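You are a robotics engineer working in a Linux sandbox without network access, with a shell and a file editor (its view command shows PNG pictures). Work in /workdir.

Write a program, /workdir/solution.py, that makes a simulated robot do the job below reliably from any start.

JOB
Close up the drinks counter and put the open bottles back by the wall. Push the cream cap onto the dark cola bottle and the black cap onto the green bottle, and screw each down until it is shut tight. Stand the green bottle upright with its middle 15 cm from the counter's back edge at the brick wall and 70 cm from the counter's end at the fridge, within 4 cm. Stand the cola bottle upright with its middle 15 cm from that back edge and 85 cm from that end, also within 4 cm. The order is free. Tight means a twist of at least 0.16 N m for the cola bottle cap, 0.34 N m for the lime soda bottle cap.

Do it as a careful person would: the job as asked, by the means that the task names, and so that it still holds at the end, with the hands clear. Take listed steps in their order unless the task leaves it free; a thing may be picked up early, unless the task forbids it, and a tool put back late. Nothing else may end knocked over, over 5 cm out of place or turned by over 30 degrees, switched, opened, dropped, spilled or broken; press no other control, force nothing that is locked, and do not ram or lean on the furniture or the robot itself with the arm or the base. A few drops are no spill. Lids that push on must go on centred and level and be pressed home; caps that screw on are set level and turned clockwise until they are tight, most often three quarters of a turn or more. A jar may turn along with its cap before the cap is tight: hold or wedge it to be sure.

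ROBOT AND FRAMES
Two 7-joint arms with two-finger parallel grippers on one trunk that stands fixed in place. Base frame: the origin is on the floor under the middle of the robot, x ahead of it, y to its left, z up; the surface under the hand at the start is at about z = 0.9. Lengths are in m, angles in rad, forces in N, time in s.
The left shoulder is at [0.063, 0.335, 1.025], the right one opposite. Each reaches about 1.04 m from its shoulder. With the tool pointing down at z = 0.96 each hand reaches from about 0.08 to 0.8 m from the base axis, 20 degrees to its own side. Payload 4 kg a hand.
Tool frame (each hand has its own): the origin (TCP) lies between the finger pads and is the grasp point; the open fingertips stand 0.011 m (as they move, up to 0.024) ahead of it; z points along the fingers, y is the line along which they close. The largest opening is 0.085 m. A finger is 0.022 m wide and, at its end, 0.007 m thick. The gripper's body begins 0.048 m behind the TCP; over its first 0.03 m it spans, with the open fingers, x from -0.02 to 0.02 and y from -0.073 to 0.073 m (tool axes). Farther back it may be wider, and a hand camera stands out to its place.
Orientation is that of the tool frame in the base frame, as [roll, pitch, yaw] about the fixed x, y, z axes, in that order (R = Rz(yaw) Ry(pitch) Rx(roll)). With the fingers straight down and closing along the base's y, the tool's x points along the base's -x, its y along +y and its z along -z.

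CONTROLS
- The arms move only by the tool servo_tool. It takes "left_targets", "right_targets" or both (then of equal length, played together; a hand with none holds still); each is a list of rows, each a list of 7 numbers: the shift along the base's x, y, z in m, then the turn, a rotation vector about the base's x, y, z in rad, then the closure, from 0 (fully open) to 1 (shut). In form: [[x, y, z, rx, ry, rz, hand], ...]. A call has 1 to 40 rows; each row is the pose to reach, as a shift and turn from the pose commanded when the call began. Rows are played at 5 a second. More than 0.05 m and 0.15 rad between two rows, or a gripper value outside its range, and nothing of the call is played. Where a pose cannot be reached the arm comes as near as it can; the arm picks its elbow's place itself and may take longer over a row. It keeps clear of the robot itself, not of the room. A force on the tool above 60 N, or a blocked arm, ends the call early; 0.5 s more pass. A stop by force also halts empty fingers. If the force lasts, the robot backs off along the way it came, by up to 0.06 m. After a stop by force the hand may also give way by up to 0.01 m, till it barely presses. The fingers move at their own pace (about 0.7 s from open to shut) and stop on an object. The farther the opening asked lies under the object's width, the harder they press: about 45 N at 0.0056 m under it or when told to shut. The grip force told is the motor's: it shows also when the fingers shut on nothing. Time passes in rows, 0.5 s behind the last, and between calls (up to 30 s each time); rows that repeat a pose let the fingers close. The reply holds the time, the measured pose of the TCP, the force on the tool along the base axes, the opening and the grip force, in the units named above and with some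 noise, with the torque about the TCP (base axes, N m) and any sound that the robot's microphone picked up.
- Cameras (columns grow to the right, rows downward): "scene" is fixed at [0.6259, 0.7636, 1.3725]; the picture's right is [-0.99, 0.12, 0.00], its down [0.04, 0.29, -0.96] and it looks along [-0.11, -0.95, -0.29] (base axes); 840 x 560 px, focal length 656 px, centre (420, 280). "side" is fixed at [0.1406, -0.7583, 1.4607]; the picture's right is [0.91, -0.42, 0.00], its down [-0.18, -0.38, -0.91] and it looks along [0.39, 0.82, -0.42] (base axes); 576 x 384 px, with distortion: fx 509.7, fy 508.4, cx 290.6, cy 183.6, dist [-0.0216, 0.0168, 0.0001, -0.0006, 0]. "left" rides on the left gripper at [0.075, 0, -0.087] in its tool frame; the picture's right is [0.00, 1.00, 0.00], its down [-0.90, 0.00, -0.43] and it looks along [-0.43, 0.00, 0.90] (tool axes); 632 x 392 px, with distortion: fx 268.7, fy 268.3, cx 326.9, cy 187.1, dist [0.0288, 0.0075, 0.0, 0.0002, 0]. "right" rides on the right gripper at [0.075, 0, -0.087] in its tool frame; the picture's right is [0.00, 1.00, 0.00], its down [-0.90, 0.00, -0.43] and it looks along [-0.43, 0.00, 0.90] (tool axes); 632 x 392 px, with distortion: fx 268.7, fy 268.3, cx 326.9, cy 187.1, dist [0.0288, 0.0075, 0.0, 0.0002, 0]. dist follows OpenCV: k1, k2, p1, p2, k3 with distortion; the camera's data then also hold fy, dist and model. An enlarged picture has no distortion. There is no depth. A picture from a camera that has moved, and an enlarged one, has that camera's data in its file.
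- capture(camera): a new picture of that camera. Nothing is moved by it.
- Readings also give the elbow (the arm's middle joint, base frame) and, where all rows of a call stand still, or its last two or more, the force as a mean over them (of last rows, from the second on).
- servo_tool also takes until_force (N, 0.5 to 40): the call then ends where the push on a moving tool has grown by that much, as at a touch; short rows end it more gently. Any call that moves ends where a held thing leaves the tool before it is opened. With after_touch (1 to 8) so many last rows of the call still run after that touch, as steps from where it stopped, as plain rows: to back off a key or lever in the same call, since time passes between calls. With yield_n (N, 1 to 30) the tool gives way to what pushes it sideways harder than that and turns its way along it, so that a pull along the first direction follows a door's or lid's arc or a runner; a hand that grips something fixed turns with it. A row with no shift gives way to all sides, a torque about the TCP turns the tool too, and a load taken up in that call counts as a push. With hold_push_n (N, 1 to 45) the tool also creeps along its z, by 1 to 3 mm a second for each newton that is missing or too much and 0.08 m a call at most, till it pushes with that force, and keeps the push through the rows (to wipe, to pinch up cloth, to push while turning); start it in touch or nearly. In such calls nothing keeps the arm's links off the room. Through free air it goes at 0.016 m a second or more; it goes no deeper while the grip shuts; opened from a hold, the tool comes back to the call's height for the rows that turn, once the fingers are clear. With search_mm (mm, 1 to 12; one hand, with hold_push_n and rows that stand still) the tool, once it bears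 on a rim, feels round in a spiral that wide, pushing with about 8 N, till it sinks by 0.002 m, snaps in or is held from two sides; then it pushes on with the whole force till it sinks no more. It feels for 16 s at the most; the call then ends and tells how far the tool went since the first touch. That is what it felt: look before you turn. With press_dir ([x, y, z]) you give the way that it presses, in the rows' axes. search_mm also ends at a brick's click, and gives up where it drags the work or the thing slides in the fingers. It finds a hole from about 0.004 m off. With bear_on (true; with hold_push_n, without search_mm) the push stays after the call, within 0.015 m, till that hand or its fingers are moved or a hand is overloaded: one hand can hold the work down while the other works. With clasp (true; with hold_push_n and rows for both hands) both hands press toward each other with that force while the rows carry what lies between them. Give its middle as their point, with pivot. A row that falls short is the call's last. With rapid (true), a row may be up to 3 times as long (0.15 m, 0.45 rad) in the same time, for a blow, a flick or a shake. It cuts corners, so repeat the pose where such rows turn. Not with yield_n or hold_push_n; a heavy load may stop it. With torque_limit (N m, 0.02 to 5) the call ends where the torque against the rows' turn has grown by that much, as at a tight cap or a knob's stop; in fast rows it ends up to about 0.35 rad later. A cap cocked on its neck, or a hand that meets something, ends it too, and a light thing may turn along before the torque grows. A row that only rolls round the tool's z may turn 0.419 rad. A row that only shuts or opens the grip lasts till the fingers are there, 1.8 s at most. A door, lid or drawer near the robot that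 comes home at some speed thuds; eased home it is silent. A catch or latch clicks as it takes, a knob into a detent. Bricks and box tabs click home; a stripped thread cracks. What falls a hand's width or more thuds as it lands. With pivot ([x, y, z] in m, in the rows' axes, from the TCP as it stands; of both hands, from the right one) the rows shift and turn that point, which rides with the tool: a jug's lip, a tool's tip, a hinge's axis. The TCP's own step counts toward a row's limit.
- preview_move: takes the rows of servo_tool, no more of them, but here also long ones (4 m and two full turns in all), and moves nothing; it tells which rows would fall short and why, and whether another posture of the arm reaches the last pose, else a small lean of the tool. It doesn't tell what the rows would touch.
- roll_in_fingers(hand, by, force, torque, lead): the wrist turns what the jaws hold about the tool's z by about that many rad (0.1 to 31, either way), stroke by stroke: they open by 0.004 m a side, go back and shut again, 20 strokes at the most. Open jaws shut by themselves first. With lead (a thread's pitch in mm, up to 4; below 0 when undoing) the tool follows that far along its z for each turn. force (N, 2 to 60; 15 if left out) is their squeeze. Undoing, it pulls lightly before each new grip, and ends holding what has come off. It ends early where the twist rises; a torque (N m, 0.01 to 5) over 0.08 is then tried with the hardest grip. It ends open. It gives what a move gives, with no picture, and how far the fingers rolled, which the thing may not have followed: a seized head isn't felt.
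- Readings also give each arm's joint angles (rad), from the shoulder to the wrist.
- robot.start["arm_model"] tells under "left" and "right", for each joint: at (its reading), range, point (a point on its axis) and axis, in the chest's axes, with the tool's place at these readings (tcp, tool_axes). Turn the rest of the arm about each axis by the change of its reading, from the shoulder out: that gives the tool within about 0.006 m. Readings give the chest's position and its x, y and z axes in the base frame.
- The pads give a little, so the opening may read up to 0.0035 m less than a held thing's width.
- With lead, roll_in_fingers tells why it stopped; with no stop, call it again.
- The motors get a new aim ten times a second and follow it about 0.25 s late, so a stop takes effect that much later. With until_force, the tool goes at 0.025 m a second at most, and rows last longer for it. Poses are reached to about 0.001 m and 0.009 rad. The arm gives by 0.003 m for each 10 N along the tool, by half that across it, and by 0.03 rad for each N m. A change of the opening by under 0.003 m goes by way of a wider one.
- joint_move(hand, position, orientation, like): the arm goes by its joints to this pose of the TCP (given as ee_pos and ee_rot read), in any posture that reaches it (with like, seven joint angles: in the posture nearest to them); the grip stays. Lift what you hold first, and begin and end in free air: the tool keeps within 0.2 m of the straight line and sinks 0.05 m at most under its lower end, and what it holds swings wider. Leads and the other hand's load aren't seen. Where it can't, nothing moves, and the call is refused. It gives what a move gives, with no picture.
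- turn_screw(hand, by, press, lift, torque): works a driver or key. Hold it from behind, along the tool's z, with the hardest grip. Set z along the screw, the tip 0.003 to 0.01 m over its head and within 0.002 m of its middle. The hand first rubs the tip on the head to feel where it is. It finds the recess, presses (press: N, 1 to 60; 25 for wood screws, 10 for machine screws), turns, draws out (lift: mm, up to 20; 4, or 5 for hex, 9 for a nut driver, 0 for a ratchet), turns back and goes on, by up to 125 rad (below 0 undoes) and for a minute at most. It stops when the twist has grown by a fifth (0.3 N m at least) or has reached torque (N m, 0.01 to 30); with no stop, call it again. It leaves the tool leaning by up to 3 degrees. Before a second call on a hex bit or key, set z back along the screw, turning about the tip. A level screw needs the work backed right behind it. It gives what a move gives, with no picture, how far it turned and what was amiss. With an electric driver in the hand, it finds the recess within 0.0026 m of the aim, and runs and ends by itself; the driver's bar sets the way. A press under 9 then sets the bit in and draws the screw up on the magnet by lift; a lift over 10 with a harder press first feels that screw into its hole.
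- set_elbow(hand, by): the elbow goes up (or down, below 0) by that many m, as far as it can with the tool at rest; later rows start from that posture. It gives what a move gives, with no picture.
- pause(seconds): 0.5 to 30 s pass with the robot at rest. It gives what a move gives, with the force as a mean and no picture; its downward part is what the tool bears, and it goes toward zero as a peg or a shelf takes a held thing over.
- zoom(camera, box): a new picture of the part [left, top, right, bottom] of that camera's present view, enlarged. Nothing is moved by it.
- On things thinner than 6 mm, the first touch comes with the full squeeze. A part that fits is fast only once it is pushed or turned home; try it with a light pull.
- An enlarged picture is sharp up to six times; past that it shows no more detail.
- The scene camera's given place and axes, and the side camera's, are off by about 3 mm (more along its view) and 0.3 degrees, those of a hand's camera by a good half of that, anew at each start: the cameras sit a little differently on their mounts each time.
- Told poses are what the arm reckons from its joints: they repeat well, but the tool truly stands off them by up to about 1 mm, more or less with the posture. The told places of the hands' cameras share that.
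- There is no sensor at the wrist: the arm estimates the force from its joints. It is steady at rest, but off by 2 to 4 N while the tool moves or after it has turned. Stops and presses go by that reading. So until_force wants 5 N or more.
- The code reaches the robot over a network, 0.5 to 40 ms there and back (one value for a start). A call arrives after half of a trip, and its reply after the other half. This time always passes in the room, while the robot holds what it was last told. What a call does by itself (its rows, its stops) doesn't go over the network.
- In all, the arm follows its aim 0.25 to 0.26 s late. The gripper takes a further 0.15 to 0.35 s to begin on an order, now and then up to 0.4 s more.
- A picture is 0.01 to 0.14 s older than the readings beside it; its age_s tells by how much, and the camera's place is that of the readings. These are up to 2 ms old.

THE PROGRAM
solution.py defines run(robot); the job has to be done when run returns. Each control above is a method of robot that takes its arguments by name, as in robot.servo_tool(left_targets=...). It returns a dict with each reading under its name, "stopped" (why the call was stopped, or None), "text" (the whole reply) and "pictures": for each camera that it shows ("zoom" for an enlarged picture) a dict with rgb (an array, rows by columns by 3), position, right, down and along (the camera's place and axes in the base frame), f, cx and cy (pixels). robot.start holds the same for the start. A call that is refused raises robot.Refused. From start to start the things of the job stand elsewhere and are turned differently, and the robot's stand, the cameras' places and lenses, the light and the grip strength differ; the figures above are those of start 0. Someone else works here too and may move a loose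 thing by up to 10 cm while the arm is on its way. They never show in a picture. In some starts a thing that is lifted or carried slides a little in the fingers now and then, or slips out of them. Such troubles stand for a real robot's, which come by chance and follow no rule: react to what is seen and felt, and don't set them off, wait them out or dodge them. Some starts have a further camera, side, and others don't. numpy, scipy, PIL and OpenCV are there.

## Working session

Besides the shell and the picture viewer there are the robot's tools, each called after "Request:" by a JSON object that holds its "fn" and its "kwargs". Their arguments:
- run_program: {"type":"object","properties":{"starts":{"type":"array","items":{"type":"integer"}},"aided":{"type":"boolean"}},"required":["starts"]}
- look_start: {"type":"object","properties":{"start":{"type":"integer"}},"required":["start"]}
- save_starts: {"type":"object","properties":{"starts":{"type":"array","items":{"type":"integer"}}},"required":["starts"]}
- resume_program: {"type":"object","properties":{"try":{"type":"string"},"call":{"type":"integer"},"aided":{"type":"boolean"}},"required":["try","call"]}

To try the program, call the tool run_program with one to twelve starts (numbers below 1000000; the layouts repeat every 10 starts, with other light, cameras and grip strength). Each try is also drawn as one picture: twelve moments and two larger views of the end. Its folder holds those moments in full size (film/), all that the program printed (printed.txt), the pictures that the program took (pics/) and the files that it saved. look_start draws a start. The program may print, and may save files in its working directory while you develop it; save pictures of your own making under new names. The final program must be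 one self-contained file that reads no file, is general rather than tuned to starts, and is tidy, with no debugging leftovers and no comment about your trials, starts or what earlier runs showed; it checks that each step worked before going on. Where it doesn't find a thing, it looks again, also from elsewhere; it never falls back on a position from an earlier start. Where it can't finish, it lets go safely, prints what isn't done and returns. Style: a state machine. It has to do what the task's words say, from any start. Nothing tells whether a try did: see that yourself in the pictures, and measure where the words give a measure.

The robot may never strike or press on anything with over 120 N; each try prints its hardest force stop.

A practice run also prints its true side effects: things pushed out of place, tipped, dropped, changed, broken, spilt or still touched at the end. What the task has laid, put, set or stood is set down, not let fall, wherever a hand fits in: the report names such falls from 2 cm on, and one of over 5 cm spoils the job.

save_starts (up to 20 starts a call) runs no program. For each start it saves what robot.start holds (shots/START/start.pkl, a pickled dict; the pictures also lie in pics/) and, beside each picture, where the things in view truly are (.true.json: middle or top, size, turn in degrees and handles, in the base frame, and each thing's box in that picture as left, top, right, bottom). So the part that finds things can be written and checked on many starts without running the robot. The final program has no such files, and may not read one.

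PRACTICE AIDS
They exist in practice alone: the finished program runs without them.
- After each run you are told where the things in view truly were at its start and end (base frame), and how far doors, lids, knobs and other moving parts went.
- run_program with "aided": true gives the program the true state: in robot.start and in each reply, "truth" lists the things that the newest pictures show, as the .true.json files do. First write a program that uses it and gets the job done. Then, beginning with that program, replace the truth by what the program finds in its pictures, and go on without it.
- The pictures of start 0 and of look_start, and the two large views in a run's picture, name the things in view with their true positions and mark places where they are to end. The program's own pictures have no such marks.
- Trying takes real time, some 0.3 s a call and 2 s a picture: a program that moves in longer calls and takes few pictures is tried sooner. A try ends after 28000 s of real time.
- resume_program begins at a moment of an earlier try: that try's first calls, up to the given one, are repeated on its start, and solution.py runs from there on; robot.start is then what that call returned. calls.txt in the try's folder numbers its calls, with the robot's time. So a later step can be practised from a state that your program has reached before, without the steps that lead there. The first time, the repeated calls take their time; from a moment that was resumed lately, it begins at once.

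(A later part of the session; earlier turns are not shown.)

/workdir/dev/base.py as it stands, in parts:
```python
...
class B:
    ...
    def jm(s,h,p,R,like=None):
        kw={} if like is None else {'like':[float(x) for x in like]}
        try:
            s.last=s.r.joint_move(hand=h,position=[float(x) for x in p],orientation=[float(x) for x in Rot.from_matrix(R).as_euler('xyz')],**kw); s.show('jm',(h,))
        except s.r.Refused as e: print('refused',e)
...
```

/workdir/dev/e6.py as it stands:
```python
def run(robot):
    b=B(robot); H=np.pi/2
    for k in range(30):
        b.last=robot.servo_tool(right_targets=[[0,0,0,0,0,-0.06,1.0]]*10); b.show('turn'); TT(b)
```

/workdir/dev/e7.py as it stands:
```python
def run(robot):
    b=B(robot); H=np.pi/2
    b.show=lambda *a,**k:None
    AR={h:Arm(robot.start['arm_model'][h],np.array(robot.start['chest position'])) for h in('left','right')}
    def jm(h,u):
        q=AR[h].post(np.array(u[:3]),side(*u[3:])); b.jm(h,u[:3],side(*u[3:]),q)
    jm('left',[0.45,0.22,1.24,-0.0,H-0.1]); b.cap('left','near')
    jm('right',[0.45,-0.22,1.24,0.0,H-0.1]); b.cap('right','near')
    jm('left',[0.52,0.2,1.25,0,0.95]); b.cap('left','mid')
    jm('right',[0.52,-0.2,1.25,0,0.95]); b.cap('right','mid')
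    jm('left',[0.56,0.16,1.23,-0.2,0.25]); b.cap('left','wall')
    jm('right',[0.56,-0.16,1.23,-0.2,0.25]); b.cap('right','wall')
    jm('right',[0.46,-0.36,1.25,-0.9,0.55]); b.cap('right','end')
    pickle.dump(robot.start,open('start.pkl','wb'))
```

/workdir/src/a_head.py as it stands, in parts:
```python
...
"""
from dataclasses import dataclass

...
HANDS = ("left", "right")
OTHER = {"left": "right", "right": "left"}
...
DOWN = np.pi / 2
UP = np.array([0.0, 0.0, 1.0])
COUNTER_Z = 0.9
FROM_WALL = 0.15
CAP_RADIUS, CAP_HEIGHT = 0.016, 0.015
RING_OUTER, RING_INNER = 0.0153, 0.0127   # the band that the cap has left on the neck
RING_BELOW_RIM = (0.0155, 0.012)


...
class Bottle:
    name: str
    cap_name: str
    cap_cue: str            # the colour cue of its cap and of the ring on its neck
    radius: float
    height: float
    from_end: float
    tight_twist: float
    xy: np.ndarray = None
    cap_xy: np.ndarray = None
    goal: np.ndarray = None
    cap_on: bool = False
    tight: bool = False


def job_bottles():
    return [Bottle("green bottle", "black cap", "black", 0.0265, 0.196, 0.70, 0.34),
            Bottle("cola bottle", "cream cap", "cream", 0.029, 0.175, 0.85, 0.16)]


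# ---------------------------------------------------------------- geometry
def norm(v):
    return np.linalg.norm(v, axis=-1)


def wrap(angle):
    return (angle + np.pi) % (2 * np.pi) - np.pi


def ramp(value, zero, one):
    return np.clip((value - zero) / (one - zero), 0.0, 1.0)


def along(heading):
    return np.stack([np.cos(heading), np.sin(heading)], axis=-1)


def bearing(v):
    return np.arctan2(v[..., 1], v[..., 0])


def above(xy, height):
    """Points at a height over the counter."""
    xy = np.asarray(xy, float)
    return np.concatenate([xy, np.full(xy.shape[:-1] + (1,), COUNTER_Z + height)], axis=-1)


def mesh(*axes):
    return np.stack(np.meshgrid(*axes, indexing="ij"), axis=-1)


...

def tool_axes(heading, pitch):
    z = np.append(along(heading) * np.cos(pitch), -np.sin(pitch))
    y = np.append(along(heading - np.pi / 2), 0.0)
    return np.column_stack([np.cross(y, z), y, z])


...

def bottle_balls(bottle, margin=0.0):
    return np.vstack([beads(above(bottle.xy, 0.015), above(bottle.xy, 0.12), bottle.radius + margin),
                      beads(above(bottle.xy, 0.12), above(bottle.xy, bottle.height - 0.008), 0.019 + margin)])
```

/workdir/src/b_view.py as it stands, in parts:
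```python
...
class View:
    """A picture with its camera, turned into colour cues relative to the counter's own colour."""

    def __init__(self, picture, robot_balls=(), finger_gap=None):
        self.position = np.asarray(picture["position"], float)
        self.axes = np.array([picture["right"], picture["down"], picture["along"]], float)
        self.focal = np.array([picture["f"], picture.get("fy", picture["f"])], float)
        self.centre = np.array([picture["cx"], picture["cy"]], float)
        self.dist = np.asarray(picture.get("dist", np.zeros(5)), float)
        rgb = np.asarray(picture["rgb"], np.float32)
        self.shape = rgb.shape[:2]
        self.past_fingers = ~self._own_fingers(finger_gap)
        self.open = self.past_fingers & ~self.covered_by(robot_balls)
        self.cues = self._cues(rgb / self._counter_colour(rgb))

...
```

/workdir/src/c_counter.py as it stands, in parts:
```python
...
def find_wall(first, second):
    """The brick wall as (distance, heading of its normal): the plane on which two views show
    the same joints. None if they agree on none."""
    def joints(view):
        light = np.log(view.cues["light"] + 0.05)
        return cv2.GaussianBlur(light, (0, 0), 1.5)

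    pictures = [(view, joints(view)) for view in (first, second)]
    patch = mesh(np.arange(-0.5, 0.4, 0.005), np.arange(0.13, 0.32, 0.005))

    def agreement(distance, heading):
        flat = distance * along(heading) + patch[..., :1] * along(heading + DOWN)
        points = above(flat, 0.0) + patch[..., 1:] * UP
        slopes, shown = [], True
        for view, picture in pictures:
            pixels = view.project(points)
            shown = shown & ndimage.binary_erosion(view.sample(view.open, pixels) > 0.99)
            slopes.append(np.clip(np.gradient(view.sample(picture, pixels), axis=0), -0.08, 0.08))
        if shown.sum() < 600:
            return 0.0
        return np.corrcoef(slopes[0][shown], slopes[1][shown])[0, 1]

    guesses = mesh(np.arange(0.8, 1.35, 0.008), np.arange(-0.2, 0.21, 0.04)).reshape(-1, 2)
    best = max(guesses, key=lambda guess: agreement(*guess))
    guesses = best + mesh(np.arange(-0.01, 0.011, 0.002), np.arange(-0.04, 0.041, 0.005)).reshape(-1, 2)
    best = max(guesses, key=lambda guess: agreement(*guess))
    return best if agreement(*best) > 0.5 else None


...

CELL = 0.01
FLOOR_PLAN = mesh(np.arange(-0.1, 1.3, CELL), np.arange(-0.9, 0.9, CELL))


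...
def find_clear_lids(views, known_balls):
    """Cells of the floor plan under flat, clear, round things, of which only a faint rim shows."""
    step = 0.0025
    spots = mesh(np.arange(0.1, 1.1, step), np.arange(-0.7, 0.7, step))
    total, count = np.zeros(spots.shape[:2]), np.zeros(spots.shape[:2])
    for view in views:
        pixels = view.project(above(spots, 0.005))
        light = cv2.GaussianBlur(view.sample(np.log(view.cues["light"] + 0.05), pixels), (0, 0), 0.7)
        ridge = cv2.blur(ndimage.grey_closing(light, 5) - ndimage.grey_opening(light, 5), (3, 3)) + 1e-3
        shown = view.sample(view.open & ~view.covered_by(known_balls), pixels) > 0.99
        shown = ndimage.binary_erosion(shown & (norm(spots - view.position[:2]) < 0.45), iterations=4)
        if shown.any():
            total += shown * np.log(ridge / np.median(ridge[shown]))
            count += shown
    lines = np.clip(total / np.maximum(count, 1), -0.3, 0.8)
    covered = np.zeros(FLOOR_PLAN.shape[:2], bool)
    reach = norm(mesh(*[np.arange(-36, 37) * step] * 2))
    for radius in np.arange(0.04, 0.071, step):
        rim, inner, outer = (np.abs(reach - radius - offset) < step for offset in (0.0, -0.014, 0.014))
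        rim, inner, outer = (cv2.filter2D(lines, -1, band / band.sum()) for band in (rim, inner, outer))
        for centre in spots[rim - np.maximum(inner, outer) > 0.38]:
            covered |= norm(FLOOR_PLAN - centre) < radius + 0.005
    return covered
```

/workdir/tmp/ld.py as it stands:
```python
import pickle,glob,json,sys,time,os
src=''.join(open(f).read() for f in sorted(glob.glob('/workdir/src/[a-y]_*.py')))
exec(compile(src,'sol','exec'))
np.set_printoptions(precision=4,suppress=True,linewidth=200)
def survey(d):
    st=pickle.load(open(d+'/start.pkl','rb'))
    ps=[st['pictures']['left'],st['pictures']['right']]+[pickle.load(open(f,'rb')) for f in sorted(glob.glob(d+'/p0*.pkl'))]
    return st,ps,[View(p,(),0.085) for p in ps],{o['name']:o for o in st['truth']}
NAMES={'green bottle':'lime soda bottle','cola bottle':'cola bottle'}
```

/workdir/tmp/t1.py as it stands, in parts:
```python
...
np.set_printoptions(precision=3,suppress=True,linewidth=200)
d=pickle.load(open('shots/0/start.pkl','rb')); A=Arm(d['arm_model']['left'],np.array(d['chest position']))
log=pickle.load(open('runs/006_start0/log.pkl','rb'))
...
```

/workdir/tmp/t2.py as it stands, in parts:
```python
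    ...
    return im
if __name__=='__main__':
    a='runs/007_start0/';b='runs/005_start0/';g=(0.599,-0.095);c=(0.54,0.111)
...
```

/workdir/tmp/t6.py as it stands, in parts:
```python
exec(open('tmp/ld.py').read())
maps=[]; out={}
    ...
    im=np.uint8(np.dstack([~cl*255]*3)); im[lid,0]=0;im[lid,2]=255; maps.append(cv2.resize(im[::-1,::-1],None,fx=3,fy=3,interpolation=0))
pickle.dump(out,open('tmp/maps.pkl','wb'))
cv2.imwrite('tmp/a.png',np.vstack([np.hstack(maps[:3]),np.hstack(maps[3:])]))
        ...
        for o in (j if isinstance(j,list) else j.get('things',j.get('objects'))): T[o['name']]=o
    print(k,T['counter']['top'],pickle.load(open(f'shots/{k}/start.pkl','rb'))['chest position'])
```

View /workdir/tmp/a.png

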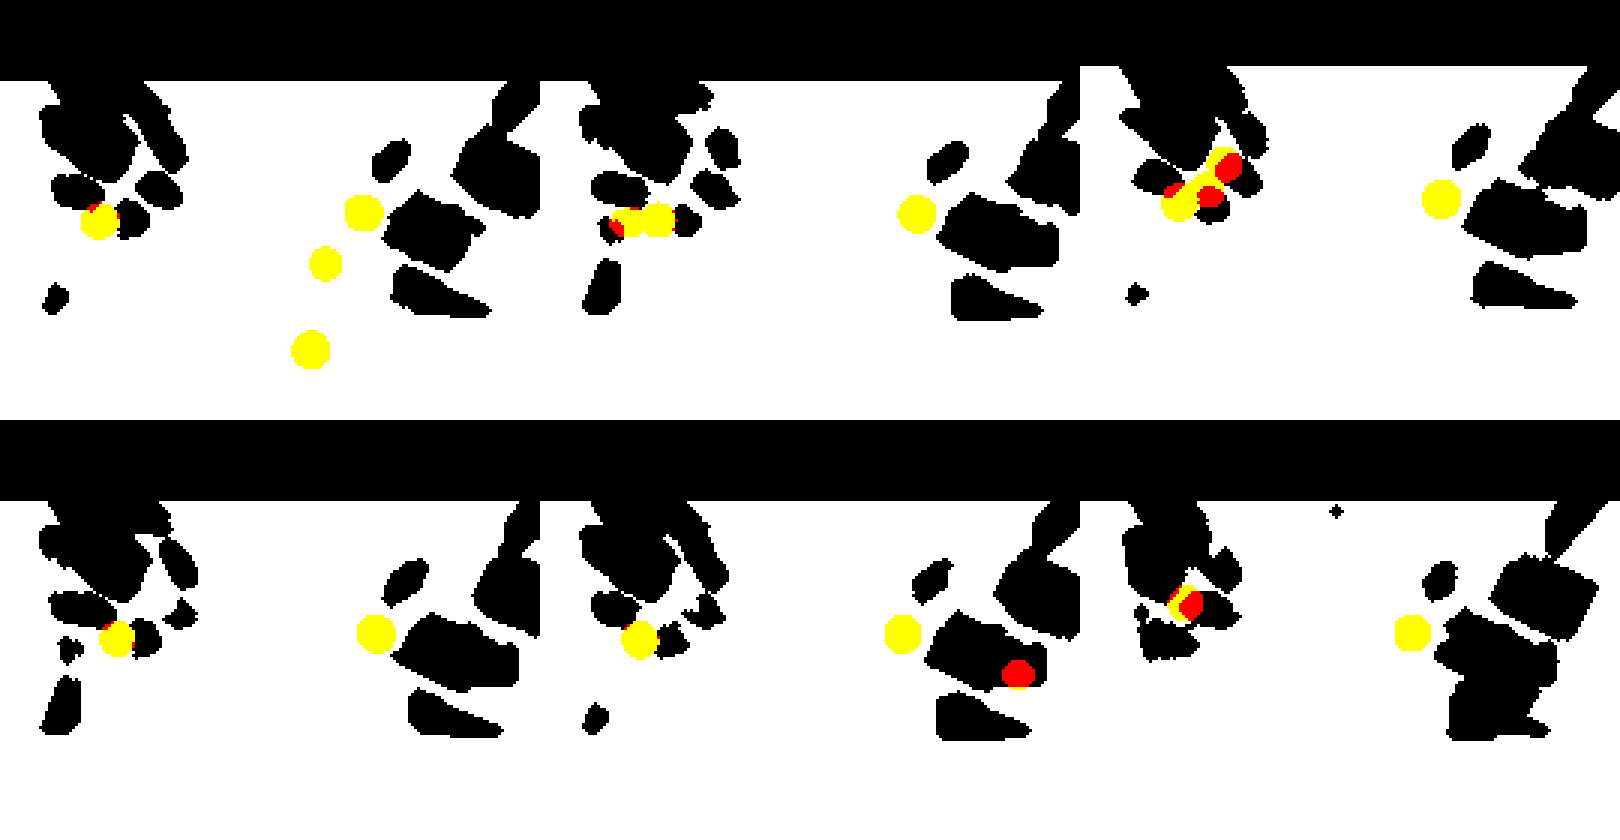

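```bash
cd /workdir && python3 - <<'E'
s=open('src/c_counter.py').read()
s=s.replace('''            covered |= norm(FLOOR_PLAN - centre) < radius + 0.005
    return covered
''','''            if norm(known_balls[:, :2] - centre).min() > radius + 0.01:
                covered |= norm(FLOOR_PLAN - centre) < radius + 0.005
    return covered


class Counter:
    """The counter top: its edges, and the things on it that are no part of the job."""

    def __init__(self, wall, end, front, clutter, lids):
        self.wall, self.end, self.front = wall, end, front
        self.to_clutter = self._distances(clutter)
        self.to_lids = self._distances(clutter | lids)

    @staticmethod
    def _distances(cells):
        return CELL * (ndimage.distance_transform_edt(~cells) - ndimage.distance_transform_edt(cells))

    @staticmethod
    def _look_up(distances, xy):
        index = np.moveaxis((xy - FLOOR_PLAN[0, 0]) / CELL, -1, 0)
        return ndimage.map_coordinates(distances, index, order=1, mode="nearest")

    def place(self, from_end):
        distance, heading = self.wall
        return (distance - FROM_WALL) * along(heading) + (self.end + from_end) * along(heading + DOWN)

    def room(self, balls, bottles):
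        """How far each set of balls stays from the clutter and from these bottles."""
        xy, height, radius = balls[..., :2], balls[..., 2] - COUNTER_Z, balls[..., 3]
        room = np.maximum(self._look_up(self.to_clutter, xy), height - CLUTTER_HEIGHT)
        for bottle in bottles:
            room = np.minimum(room, np.maximum(norm(xy - bottle.xy) - bottle.radius, height - bottle.top))
        return (room - radius).min(axis=-1)

    def bare_around(self, xy):
        """How far the counter's top is bare around these spots."""
        return np.minimum(self._look_up(self.to_lids, xy), xy @ along(self.wall[1]) - self.front)
''')
s=s.replace("CELL = 0.01\n","CELL = 0.01\nCLUTTER_HEIGHT = 0.2\n")
open('src/c_counter.py','w').write(s)
s=open('src/a_head.py').read()
s=s.replace('''    tight: bool = False

''','''    tight: bool = False

    @property
    def top(self):
        """Its height with the cap set on."""
        return self.height - CAP_SEAT + CAP_HEIGHT

''',1)
s=s.replace("RING_OUTER, RING_INNER = 0.0153, 0.0127   # the band that the cap has left on the neck\nRING_BELOW_RIM = (0.0155, 0.012)\n",
"CAP_SEAT = 0.009                          # how far a loose cap sinks over the neck\nRING_RADIUS, RING_DEPTH = 0.014, 0.014    # the band that the cap has left on the neck, under the rim\n")
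old=s[s.index("def tool_axes"):s.index("def bottle_balls")]
s=s.replace(old,'''def pose_at(xy, height, heading, pitch):
    """Hand poses with the TCP at a height over the counter."""
    x, y = np.moveaxis(np.asarray(xy, float), -1, 0)
    return np.stack(np.broadcast_arrays(x, y, COUNTER_Z + height, heading, pitch), axis=-1)


def tool_axes(pose):
    """The tool's x, y and z as the columns of a matrix."""
    level = along(pose[..., 3]) @ np.eye(2, 3)
    cos, sin = np.cos(pose[..., 4:]), np.sin(pose[..., 4:])
    x, z = level * sin + UP * cos, level * cos - UP * sin
    return np.stack([x, np.cross(z, x), z], axis=-1)


def beads(a, b, radius, count):
    """A rod as a row of balls (x, y, z, radius)."""
    centres = np.linspace(a, b, count, axis=-2)
    return np.concatenate([centres, np.full(centres.shape[:-1] + (1,), radius)], axis=-1)


def gap_between(balls, others):
    """How far each set of balls stays from one other set."""
    apart = norm(balls[..., None, :3] - others[:, :3]) - balls[..., None, 3] - others[:, 3]
    return apart.min(axis=(-1, -2))


''')
s=s.replace("bottle.radius + margin),","bottle.radius + margin, 7),").replace("0.019 + margin)])","0.019 + margin, 6)])")
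open('src/a_head.py','w').write(s)
E
cat > src/d_arms.py <<'E'

# ---------------------------------------------------------------- the arms

WIDEST = 0.085
ROWS_PER_SECOND = 5


class Hitch(Exception):
    """A step did not come out as it should."""


class Arm:
    """One arm's geometry, with the elbow kept up."""

    def __init__(self, hand, start):
        model = start["arm_model"][hand]
        chest, chest_axes = np.array(start["chest position"]), np.array(start["chest axes"])
        self.zero = np.array(model["at"])
        self.limits = np.array(model["range"]).T
        self.points = chest + np.array(model["point"]) @ chest_axes
        self.axes = np.array(model["axis"]) @ chest_axes
        self.tcp = chest + np.array(model["tcp"]) @ chest_axes
        self.tool = (np.array(model["tool_axes"]) @ chest_axes).T
        self.shoulder = self.points[1]
        self.upper_arm, self.forearm, self.hand = norm(np.diff([*self.points[1::2], self.tcp], axis=0))

    def wrist(self, pose):
        return pose[..., :3] - self.hand * tool_axes(pose)[..., 2]

    def elbow(self, pose):
        reach = self.wrist(pose) - self.shoulder
        length = norm(reach)[..., None]
        out = reach / length
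        up = UP - out * out[..., 2:]
        part = (self.upper_arm ** 2 - self.forearm ** 2 + length ** 2) / (2 * length)
        rise = np.sqrt(np.maximum(self.upper_arm ** 2 - part ** 2, 0.0))
        return self.shoulder + part * out + rise * up / (norm(up)[..., None] + 1e-9)

    def twist(self, pose):
        """How far the hand's heading is turned from the line of the arm."""
        return wrap(pose[..., 3] - bearing(self.wrist(pose) - self.shoulder))

    def unwound(self, pose):
        """The same pose, with the heading counted as the wrist has to turn to it."""
        return np.array([*pose[:3], bearing(self.wrist(pose) - self.shoulder) + self.twist(pose), pose[4]])

    def ease(self, pose):
        """1 for poses well inside the joints' range and away from a straight wrist, 0 at the limit."""
        wrist = self.wrist(pose)
        reach = norm(wrist - self.shoulder)
        straight = np.sum((wrist - self.elbow(pose)) * tool_axes(pose)[..., 2], axis=-1) / self.forearm
        bend = np.arccos(np.clip(straight, -1, 1))
        spare_twist = np.where(pose[..., 4] > 1.0, 2.85, 1.8) - np.abs(self.twist(pose))
        return np.min([ramp(reach, 0.26, 0.32), ramp(reach, 0.71, 0.66), ramp(bend, 0.25, 0.45),
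                       ramp(bend, 1.97, 1.8), ramp(spare_twist, 0.0, 0.3), ramp(wrist[..., 0], 0.1, 0.16)], axis=0)

    def balls(self, pose, gap=WIDEST, elbow=None):
        """Balls that enclose the fingers, the hand with its camera, and the arm."""
        finger = [(0, gap / 2 + 0.004, 0.005, 0.012), (0, gap / 2 + 0.008, -0.018, 0.016),
                  (0, gap / 4 + 0.03, -0.045, 0.022), (0, 0.046, -0.075, 0.028)]
        body = [(0.077, 0, -0.1, 0.033), (0.05, 0, -0.16, 0.048)]
        local = np.vstack([finger, np.multiply(finger, (1, -1, 1, 1)), body,
                           beads((0, 0, -0.1), (0, 0, -self.hand), 0.05, 6)])
        centres = pose[..., None, :3] + local[:, :3] @ np.swapaxes(tool_axes(pose), -1, -2)
        radii = np.broadcast_to(local[:, 3:], centres.shape[:-1] + (1,))
        elbow = self.elbow(pose) if elbow is None else np.asarray(elbow)
        return np.concatenate([np.concatenate([centres, radii], axis=-1), beads(self.wrist(pose), elbow, 0.06, 6),
                               beads(elbow, self.shoulder, 0.065, 7)], axis=-2)

    def _forward(self, angles):
        turn, shift, points, axes = np.eye(3), np.zeros(3), [], []
        turns = Rotation.from_rotvec(self.axes * (angles - self.zero)[:, None]).as_matrix()
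        for point, axis, joint in zip(self.points, self.axes, turns):
            points.append(turn @ point + shift)
            axes.append(turn @ axis)
            shift, turn = shift + turn @ (point - joint @ point), turn @ joint
        return turn @ self.tcp + shift, turn @ self.tool, np.array(points), np.array(axes)

    def posture(self, pose):
        """Joint angles for the pose with the upper arm untwisted and the wrist least wound."""
        swivel, found = bearing(self.wrist(pose) - self.shoulder) * self.axes[0, 2], []
        for wrist in ((0, 1.5, 0), (0, 1.5, 2), (0, 1.5, -2), (0, -1, 0), (1.2, -1, 0), (-1.2, -1, 0)):
            angles = np.array([swivel, 0.5, 0.0, 1.6, *wrist])
            for _ in range(40):
                tcp, tool, points, axes = self._forward(angles)
                error = np.append(pose[:3] - tcp, Rotation.from_matrix(tool_axes(pose) @ tool.T).as_rotvec())
                if norm(error) < 1e-3:
                    found.append(angles)
                    break
                jacobian = np.vstack([np.cross(axes, tcp - points).T, axes.T]) * (np.arange(7) != 2)
                step = jacobian.T @ np.linalg.solve(jacobian @ jacobian.T + 1e-3 * np.eye(6), error)
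                angles = np.clip(angles + step / max(1.0, 2 * np.abs(step).max()), *self.limits)
        if not found:
            raise Hitch("a pose is out of reach")
        return min(found, key=lambda angles: abs(angles[4]) + np.cos(pose[4]) * abs(angles[6]))


class Hands:
    """The robot's controls, in terms of hand poses; every free move is checked to have arrived."""

    def __init__(self, robot):
        self.robot = robot
        self.reading = robot.start
        self.arm = {hand: Arm(hand, robot.start) for hand in HANDS}
        self.closure = dict.fromkeys(HANDS, 0.0)

    def call(self, control, **arguments):
        try:
            self.reading = getattr(self.robot, control)(**arguments)
        except self.robot.Refused as refusal:
            raise Hitch(f"{control} was refused: {refusal}") from None
        return self.reading

    def read(self, hand, name):
        return np.array(self.reading[f"{hand}_{name}"], float)

    def gap(self, hand):
        return float(self.read(hand, "finger_gap"))

    def tool(self, hand):
        return Rotation.from_euler("xyz", self.read(hand, "ee_rot")).as_matrix()

    def pose(self, hand):
        x, y, z = self.tool(hand).T
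        return self.arm[hand].unwound(np.array([*self.read(hand, "ee_pos"), bearing(y) + DOWN, np.arctan2(-z[2], x[2])]))

    def balls(self, hand):
        return self.arm[hand].balls(self.pose(hand), self.gap(hand), self.read(hand, "elbow"))

    def look(self, hand):
        picture = self.robot.capture(camera=hand)["pictures"][hand]
        return View(picture, self.balls(OTHER[hand]) + (0, 0, 0, 0.004), self.gap(hand))

    def play(self, hand, moves, **guards):
        """Rows of (shift, turn) from the present pose. Returns why they were stopped, or None."""
        rows = [[*map(float, move), self.closure[hand]] for move in moves]
        return self.call("servo_tool", **{f"{hand}_targets": rows}, **guards)["stopped"]

    def grip(self, hand, gap):
        self.closure[hand] = float(1 - gap / WIDEST)
        self.play(hand, np.zeros((2, 6)))

    def glide(self, hand, *poses, speed=0.2, spin=0.65):
        """Along straight lines through the poses, starting and stopping gently."""
        way = np.array([self.pose(hand)] + [self.arm[hand].unwound(pose) for pose in poses])
        steps = np.diff(way, axis=0)
        times = np.append(0.0, np.cumsum(np.maximum(norm(steps[:, :3]) / speed, norm(steps[:, 3:]) / spin) + 1e-6))
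        count = int(np.ceil(times[-1] * ROWS_PER_SECOND)) + 2
        paces = np.minimum(np.minimum(np.arange(count), np.arange(count)[::-1]) + 1, 3)
        ticks = np.cumsum(paces) / paces.sum() * times[-1]
        rows = np.column_stack([np.interp(ticks, times, column) for column in way.T])
        position, tool = way[0, :3], self.tool(hand)
        while len(rows):
            turns = Rotation.from_matrix(tool_axes(rows[:40]) @ tool.T).as_rotvec()
            count = int(np.cumprod(norm(turns) < 2.9).sum())
            stopped = self.play(hand, np.hstack([rows[:count, :3] - position, turns[:count]]))
            if stopped:
                raise Hitch(f"the {hand} hand was stopped: {stopped}")
            position, tool, rows = rows[count - 1, :3], tool_axes(rows[count - 1]), rows[count:]
        self._check_arrival(hand, way[-1])

    def swing(self, hand, pose):
        """By the joints, high over the counter, into the arm's usual posture."""
        orientation = Rotation.from_matrix(tool_axes(pose)).as_euler("xyz")
        self.call("joint_move", hand=hand, position=pose[:3].tolist(), orientation=orientation.tolist(),
                  like=self.arm[hand].posture(pose).tolist())
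        self._check_arrival(hand, pose)

    def feel_down(self, hand, depth, force=6.0):
        """Slowly down by `depth` at most. Tells whether the hand or its load came to bear on something."""
        steps = np.linspace(0, -depth, min(int(depth / 0.001), 38) + 2)[1:]
        return self.play(hand, np.outer(steps, (0, 0, 1, 0, 0, 0)), until_force=force) is not None

    def _check_arrival(self, hand, pose):
        turn = Rotation.from_matrix(tool_axes(pose) @ self.tool(hand).T).magnitude()
        if norm(self.read(hand, "ee_pos") - pose[:3]) > 0.008 or turn > 0.06:
            raise Hitch(f"the {hand} hand fell short of its pose")

E
cat > src/e_plan.py <<'E'

# ---------------------------------------------------------------- planning

HOLD_HEIGHT, HOLD_PITCH = 0.07, 0.12      # how a bottle is held from the side
STANDOFF = 0.06                           # how far before a bottle the open hand comes down
CAP_GRIP_HEIGHT, CAP_OPENING = 0.025, 0.056
OVER_BOTTLES = 0.25


def holding(spot, back=0.0, height=HOLD_HEIGHT):
    """The pose of a hand that holds a bottle at spot = (x, y, heading), or stands back from it."""
    return pose_at(spot[..., :2] - back * along(spot[..., 2]), height, spot[..., 2], HOLD_PITCH)


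def crowding(room, enough):
    return ramp(room, enough, 0.0) ** 2


class Routes:
    """The ways along which one hand can carry a bottle just over the counter, on a lattice of
    spots (x, y, heading). A way costs more the nearer it passes to things and to the arm's limits."""

    STEP, TURN = 0.02, 0.15

    def __init__(self, arm, counter, bottles, bottle):
        self.arm, self.counter, self.bottle = arm, counter, bottle
        self.others = [other for other in bottles if other is not bottle]
        x, y = bottle.xy % self.STEP
        lattice = mesh(x + np.arange(0.12, 1.1, self.STEP), y + np.arange(-0.6, 0.6, self.STEP),
                       np.arange(-2.4, 2.41, self.TURN))
        usable = arm.ease(holding(lattice)) > 0
        spots = lattice[usable]
        room = self._room(spots)
        for cap_xy in (each.cap_xy for each in bottles if each.cap_xy is not None):
            room = np.minimum(room, norm(spots[:, :2] - cap_xy) - bottle.radius - CAP_RADIUS + 0.008)
        usable[usable] = room > 0.003
        self.spots, room = lattice[usable], room[room > 0.003]
        toll = (1 + 20 * crowding(room, 0.05) + 3 * crowding(arm.ease(holding(self.spots)), 1.0)
                + 8 * crowding(counter.bare_around(self.spots[:, :2]) - bottle.radius, 0.03))
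        self.graph = self._link(usable, toll)

    def _room(self, spots, back=0.0):
        room = self.counter.room(self.arm.balls(holding(spots, back)), self.others)
        body = beads(above(spots[:, :2], 0.0), above(spots[:, :2], 0.0), self.bottle.radius - 0.005, 1)
        return np.minimum(room, self.counter.room(body, self.others))

    def _link(self, usable, toll):
        number = np.full(usable.shape, -1)
        number[usable] = np.arange(len(toll))
        number = np.pad(number, 1, constant_values=-1)
        cells, links = np.argwhere(usable) + 1, []
        for step in mesh(*[(-1, 0, 1)] * 3).reshape(-1, 3)[:13]:
            ends = number[tuple((cells + step).T)]
            starts, ends = np.flatnonzero(ends >= 0), ends[ends >= 0]
            length = norm(step * (self.STEP, self.STEP, 0.15 * self.TURN))
            links.append((length * (toll[starts] + toll[ends]) / 2, starts, ends))
        costs, starts, ends = map(np.concatenate, zip(*links))
        return sparse.csr_matrix((costs, (starts, ends)), shape=(len(toll) + 1,) * 2)

    def at(self, spot):
        """Entry costs for a hand that already holds the bottle at this spot."""
        apart = norm((self.spots - spot) / (self.STEP, self.STEP, self.TURN))
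        return np.where(apart < 1.5, apart, np.inf)

    def doors(self, xy):
        """Entry costs of the spots at xy where the open hand can come to the bottle or leave it."""
        costs = np.full(len(self.spots), np.inf)
        here = np.abs(self.spots[:, :2] - xy).max(axis=1) <= 0.501 * self.STEP
        spots = self.spots[here]
        room = np.min([self._room(spots, back) for back in (0.0, STANDOFF / 2, STANDOFF)], axis=0)
        ease = np.min([self.arm.ease(holding(spots, back)) for back in (0.0, STANDOFF)], axis=0)
        costs[here] = np.where((room > 0.005) & (ease > 0), 2 * crowding(room, 0.06) + 0.5 * crowding(ease, 1.0), np.inf)
        return costs

    def spread(self, entry_costs):
        """The cost of every spot from the entries, and each spot's predecessor on the way there."""
        entries, source = np.flatnonzero(np.isfinite(entry_costs)), len(self.spots)
        links = sparse.csr_matrix((entry_costs[entries] + 1e-6, (np.full(len(entries), source), entries)),
                                  shape=self.graph.shape)
        costs, before = dijkstra(self.graph + links, directed=False, indices=source, return_predecessors=True)
        return costs[:-1], before

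    def way(self, before, last):
        chain = [last]
        while before[chain[-1]] < len(self.spots):
            chain.append(before[chain[-1]])
        way = self.spots[chain[::-1]]
        for _ in range(2):
            way[1:-1] = (way[:-2] + 2 * way[1:-1] + way[2:]) / 4
        return way

    def to_goal(self, entry_costs):
        """(cost, way) to the bottle's goal, or None."""
        costs, before = self.spread(entry_costs)
        costs = costs + self.doors(self.bottle.goal)
        if not np.isfinite(costs).any():
            return None
        way = self.way(before, costs.argmin())
        way[-1, :2] = self.bottle.goal
        return costs.min(), way

    def to_work_spot(self, entry_costs, capper):
        """(cost, way) to a spot where the other arm can fetch the cap and screw it on, or None."""
        costs, before = self.spread(entry_costs)
        xy = self.spots[:, :2]
        ease = capper.ease(pose_at(xy, OVER_BOTTLES, bearing(xy - capper.shoulder[:2]), DOWN))
        space = np.min([self.counter.bare_around(xy) - 0.035, self._room(self.spots, STANDOFF) + 0.02]
                       + [norm(xy - other.xy) - 0.1 for other in self.others], axis=0)
        onward = np.minimum(self.spread(self.doors(self.bottle.goal))[0], 4.0)
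        costs = (costs + onward + crowding(space, 0.05) + 0.5 * crowding(ease, 1.0)
                 + 0.5 * crowding(self.arm.ease(holding(self.spots, STANDOFF)), 1.0))
        costs[(ease <= 0) | (space <= 0) | (norm(xy - self.bottle.cap_xy) < 0.09)] = np.inf
        best, least = None, np.inf
        for index in np.argsort(costs)[:2500]:
            if costs[index] >= least:
                break
            moved = replace(self.bottle, xy=xy[index])
            holder = self.arm.balls(holding(self.spots[index]), 2 * self.bottle.radius)
            room = cap_grasp(capper, self.counter, self.others + [moved], moved, holder)[1]
            cost = costs[index] + 3 * crowding(room, 0.05)
            if room > 0.004 and cost < least:
                best, least = index, cost
        return None if best is None else (least, self.way(before, best))

    def to_open_space(self, entry_costs, things):
        """(cost, way) to a spot between the arms that is far from all these places, or None."""
        costs, before = self.spread(entry_costs)
        xy = self.spots[:, :2]
        space = np.min([self.counter.bare_around(xy) + 0.1] + [norm(xy - thing) for thing in things], axis=0)
        costs = costs + 20 * crowding(space, 0.2) + 4 * norm(xy - (0.58, 0.0))
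        return (costs.min(), self.way(before, costs.argmin())) if np.isfinite(costs).any() else None


def cap_grasp(arm, counter, bottles, bottle, holder_balls):
    """The heading with which the cap is best picked up and lifted, and the room that this leaves."""
    twists = np.arange(-2.6, 2.7, 0.4)
    headings = bearing(bottle.cap_xy - arm.shoulder[:2]) + twists
    poses = pose_at(bottle.cap_xy, np.array([[CAP_GRIP_HEIGHT], [0.13], [OVER_BOTTLES]]), headings, DOWN)
    balls = arm.balls(poses, CAP_OPENING)
    room = np.minimum(counter.room(balls, bottles), gap_between(balls, holder_balls) - 0.015)
    room = np.where(arm.ease(poses) > 0, room, -1.0).min(axis=0)
    best = np.argmax(np.minimum(room, 0.05) + 0.002 * twists)
    return headings[best], room[best]

E
sed -i 's/from dataclasses import dataclass/from dataclasses import dataclass, replace/' src/a_head.py
cat > tmp/t7.py <<'E'
exec(open('tmp/ld.py').read())
M=pickle.load(open('tmp/maps.pkl','rb'))
L={0:((.54,.111),(.599,-.095),(.41,-.27),'5'),1:((.525,.186),(.496,.085),(.41,-.099),'1'),2:((.285,-.159),(.402,-.277),(.328,-.26),'2'),3:((.491,.109),(.673,.061),(.46,-.094),'3'),4:((.366,.096),(.667,.078),(.41,-.16),'4'),5:((.545,-.027),(.397,-.304),(.329,-.21),'5'),6:((.641,.153),(.408,-.005),(.41,-.164),'6'),7:((.394,-.026),(.425,-.207),(.362,-.21),'1'),8:((.635,.024),(.516,-.025),(.348,-.26),'2'),9:((.518,.062),(.635,.037),(.41,-.195),'6')}
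st=pickle.load(open('shots/0/start.pkl','rb')); A={h:Arm(h,st) for h in HANDS}
def world(k):
    co,gr,bk,m=L[k]; c,cl,lid,front=M[m]
    lid=lid&(norm(FLOOR_PLAN-bk)>0.08)
    C=Counter(np.array([c[0]+0.44,0]),c[1]-0.957,front,cl,lid); bs=job_bottles()
    bs[0].xy,bs[1].xy,bs[0].cap_xy,bs[1].cap_xy=np.array(gr),np.array(co),np.array(bk),np.array(bk)+(0,0.36)
    for b in bs: b.goal=C.place(b.from_end)
    return C,bs
def px(p): return (int((0.75-p[1])*300),int((1.1-p[0])*300))
def draw(C,bs,b,h,ways):
    g=mesh(1.1-np.arange(330)/300,0.75-np.arange(450)/300); im=np.full((330,450,3),255,np.uint8)
    im[C.bare_around(g)<0]=220; im[C._look_up(C.to_clutter,g)<0]=120
    for o,col in zip(bs,((0,180,0),(0,0,120))):
        cv2.circle(im,px(o.xy),9,col,-1); cv2.drawMarker(im,px(o.goal),col,0,8)
        if o.cap_xy is not None: cv2.circle(im,px(o.cap_xy),5,col,-1)
    for w,col in zip(ways,((255,0,0),(0,128,255))):
        cv2.polylines(im,[np.int32([px(p) for p in w])],0,col,2)
    for s,col in [(ways[0][0],(200,200,0))]+[(w[-1],c) for w,c in zip(ways,((255,0,0),(0,128,255)))]:
        for q in A[h].balls(holding(s))[:17]: cv2.circle(im,px(q),int(q[3]*300),col,1)
        cv2.line(im,px(A[h].shoulder),px(A[h].wrist(holding(s))),col,1)
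    return im
if __name__=='__main__':
  ims=[]
  for k in range(10):
    C,bs=world(k)
    for step in range(2):
        t=time.time(); opts=[]
        for b in bs:
            if b.tight: continue
            for h in HANDS:
                R=Routes(A[h],C,bs,b); r=R.to_work_spot(R.doors(b.xy),A[OTHER[h]])
                if r: opts.append((r[0],b,h,r[1]))
        print(k,[(o[1].name[:4],o[2],round(o[0],2)) for o in opts],round(time.time()-t,1))
        if not opts: break
        c,b,h,w=min(opts,key=lambda o:o[0]); old=[replace(o) for o in bs]
        b.xy=w[-1,:2]; b.cap_xy=None; b.tight=True
        R=Routes(A[h],C,bs,b); r=R.to_goal(R.at(w[-1]))
        im=draw(C,old,b,h,[w]+([r[1]] if r else [])); cv2.putText(im,f'{k} {b.name[:5]} {h} {c:.1f}',(5,15),0,.5,(0,0,0)); ims.append(im); b.xy=b.goal
  while len(ims)%4: ims.append(ims[0]*0)
  cv2.imwrite('tmp/a.png',np.vstack([np.hstack(ims[i:i+4]) for i in range(0,len(ims),4)]))
E
python3 tmp/t7.py
```

```text
0 [('gree', 'left', np.float64(0.81)), ('cola', 'left', np.float64(1.32)), ('cola', 'right', np.float64(0.75))] 12.2
0 [('gree', 'left', np.float64(0.64))] 8.6
1 [('gree', 'left', np.float64(2.12)), ('gree', 'right', np.float64(1.39)), ('cola', 'right', np.float64(2.88))] 10.2
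1 [('cola', 'right', np.float64(0.55))] 6.8
2 [('gree', 'left', np.float64(1.19)), ('cola', 'left', np.float64(1.1))] 5.1
2 [('gree', 'left', np.float64(0.86))] 0.7
3 [('gree', 'left', np.float64(4.81)), ('cola', 'right', np.float64(0.63))] 15.5
3 [('gree', 'left', np.float64(1.62))] 8.9
4 [('gree', 'left', np.float64(2.68)), ('cola', 'right', np.float64(0.65))] 6.6
4 [('gree', 'left', np.float64(1.49))] 7.2
5 [('gree', 'left', np.float64(1.0)), ('cola', 'left', np.float64(1.6)), ('cola', 'right', np.float64(0.74))] 5.4
5 [('gree', 'left', np.float64(0.68))] 0.5
6 [('gree', 'left', np.float64(0.74)), ('cola', 'right', np.float64(4.45))] 4.3
6 [('cola', 'right', np.float64(1.02))] 9.8
7 [('gree', 'left', np.float64(2.78))] 6.2
7 [] 8.0
8 [('gree', 'left', np.float64(0.91)), ('cola', 'left', np.float64(3.53)), ('cola', 'right', np.float64(2.36))] 14.0
8 [('cola', 'left', np.float64(1.13)), ('cola', 'right', np.float64(0.71))] 5.2
9 [('cola', 'right', np.float64(3.11))] 8.7
9 [('gree', 'left', np.float64(0.7))] 6.2
```

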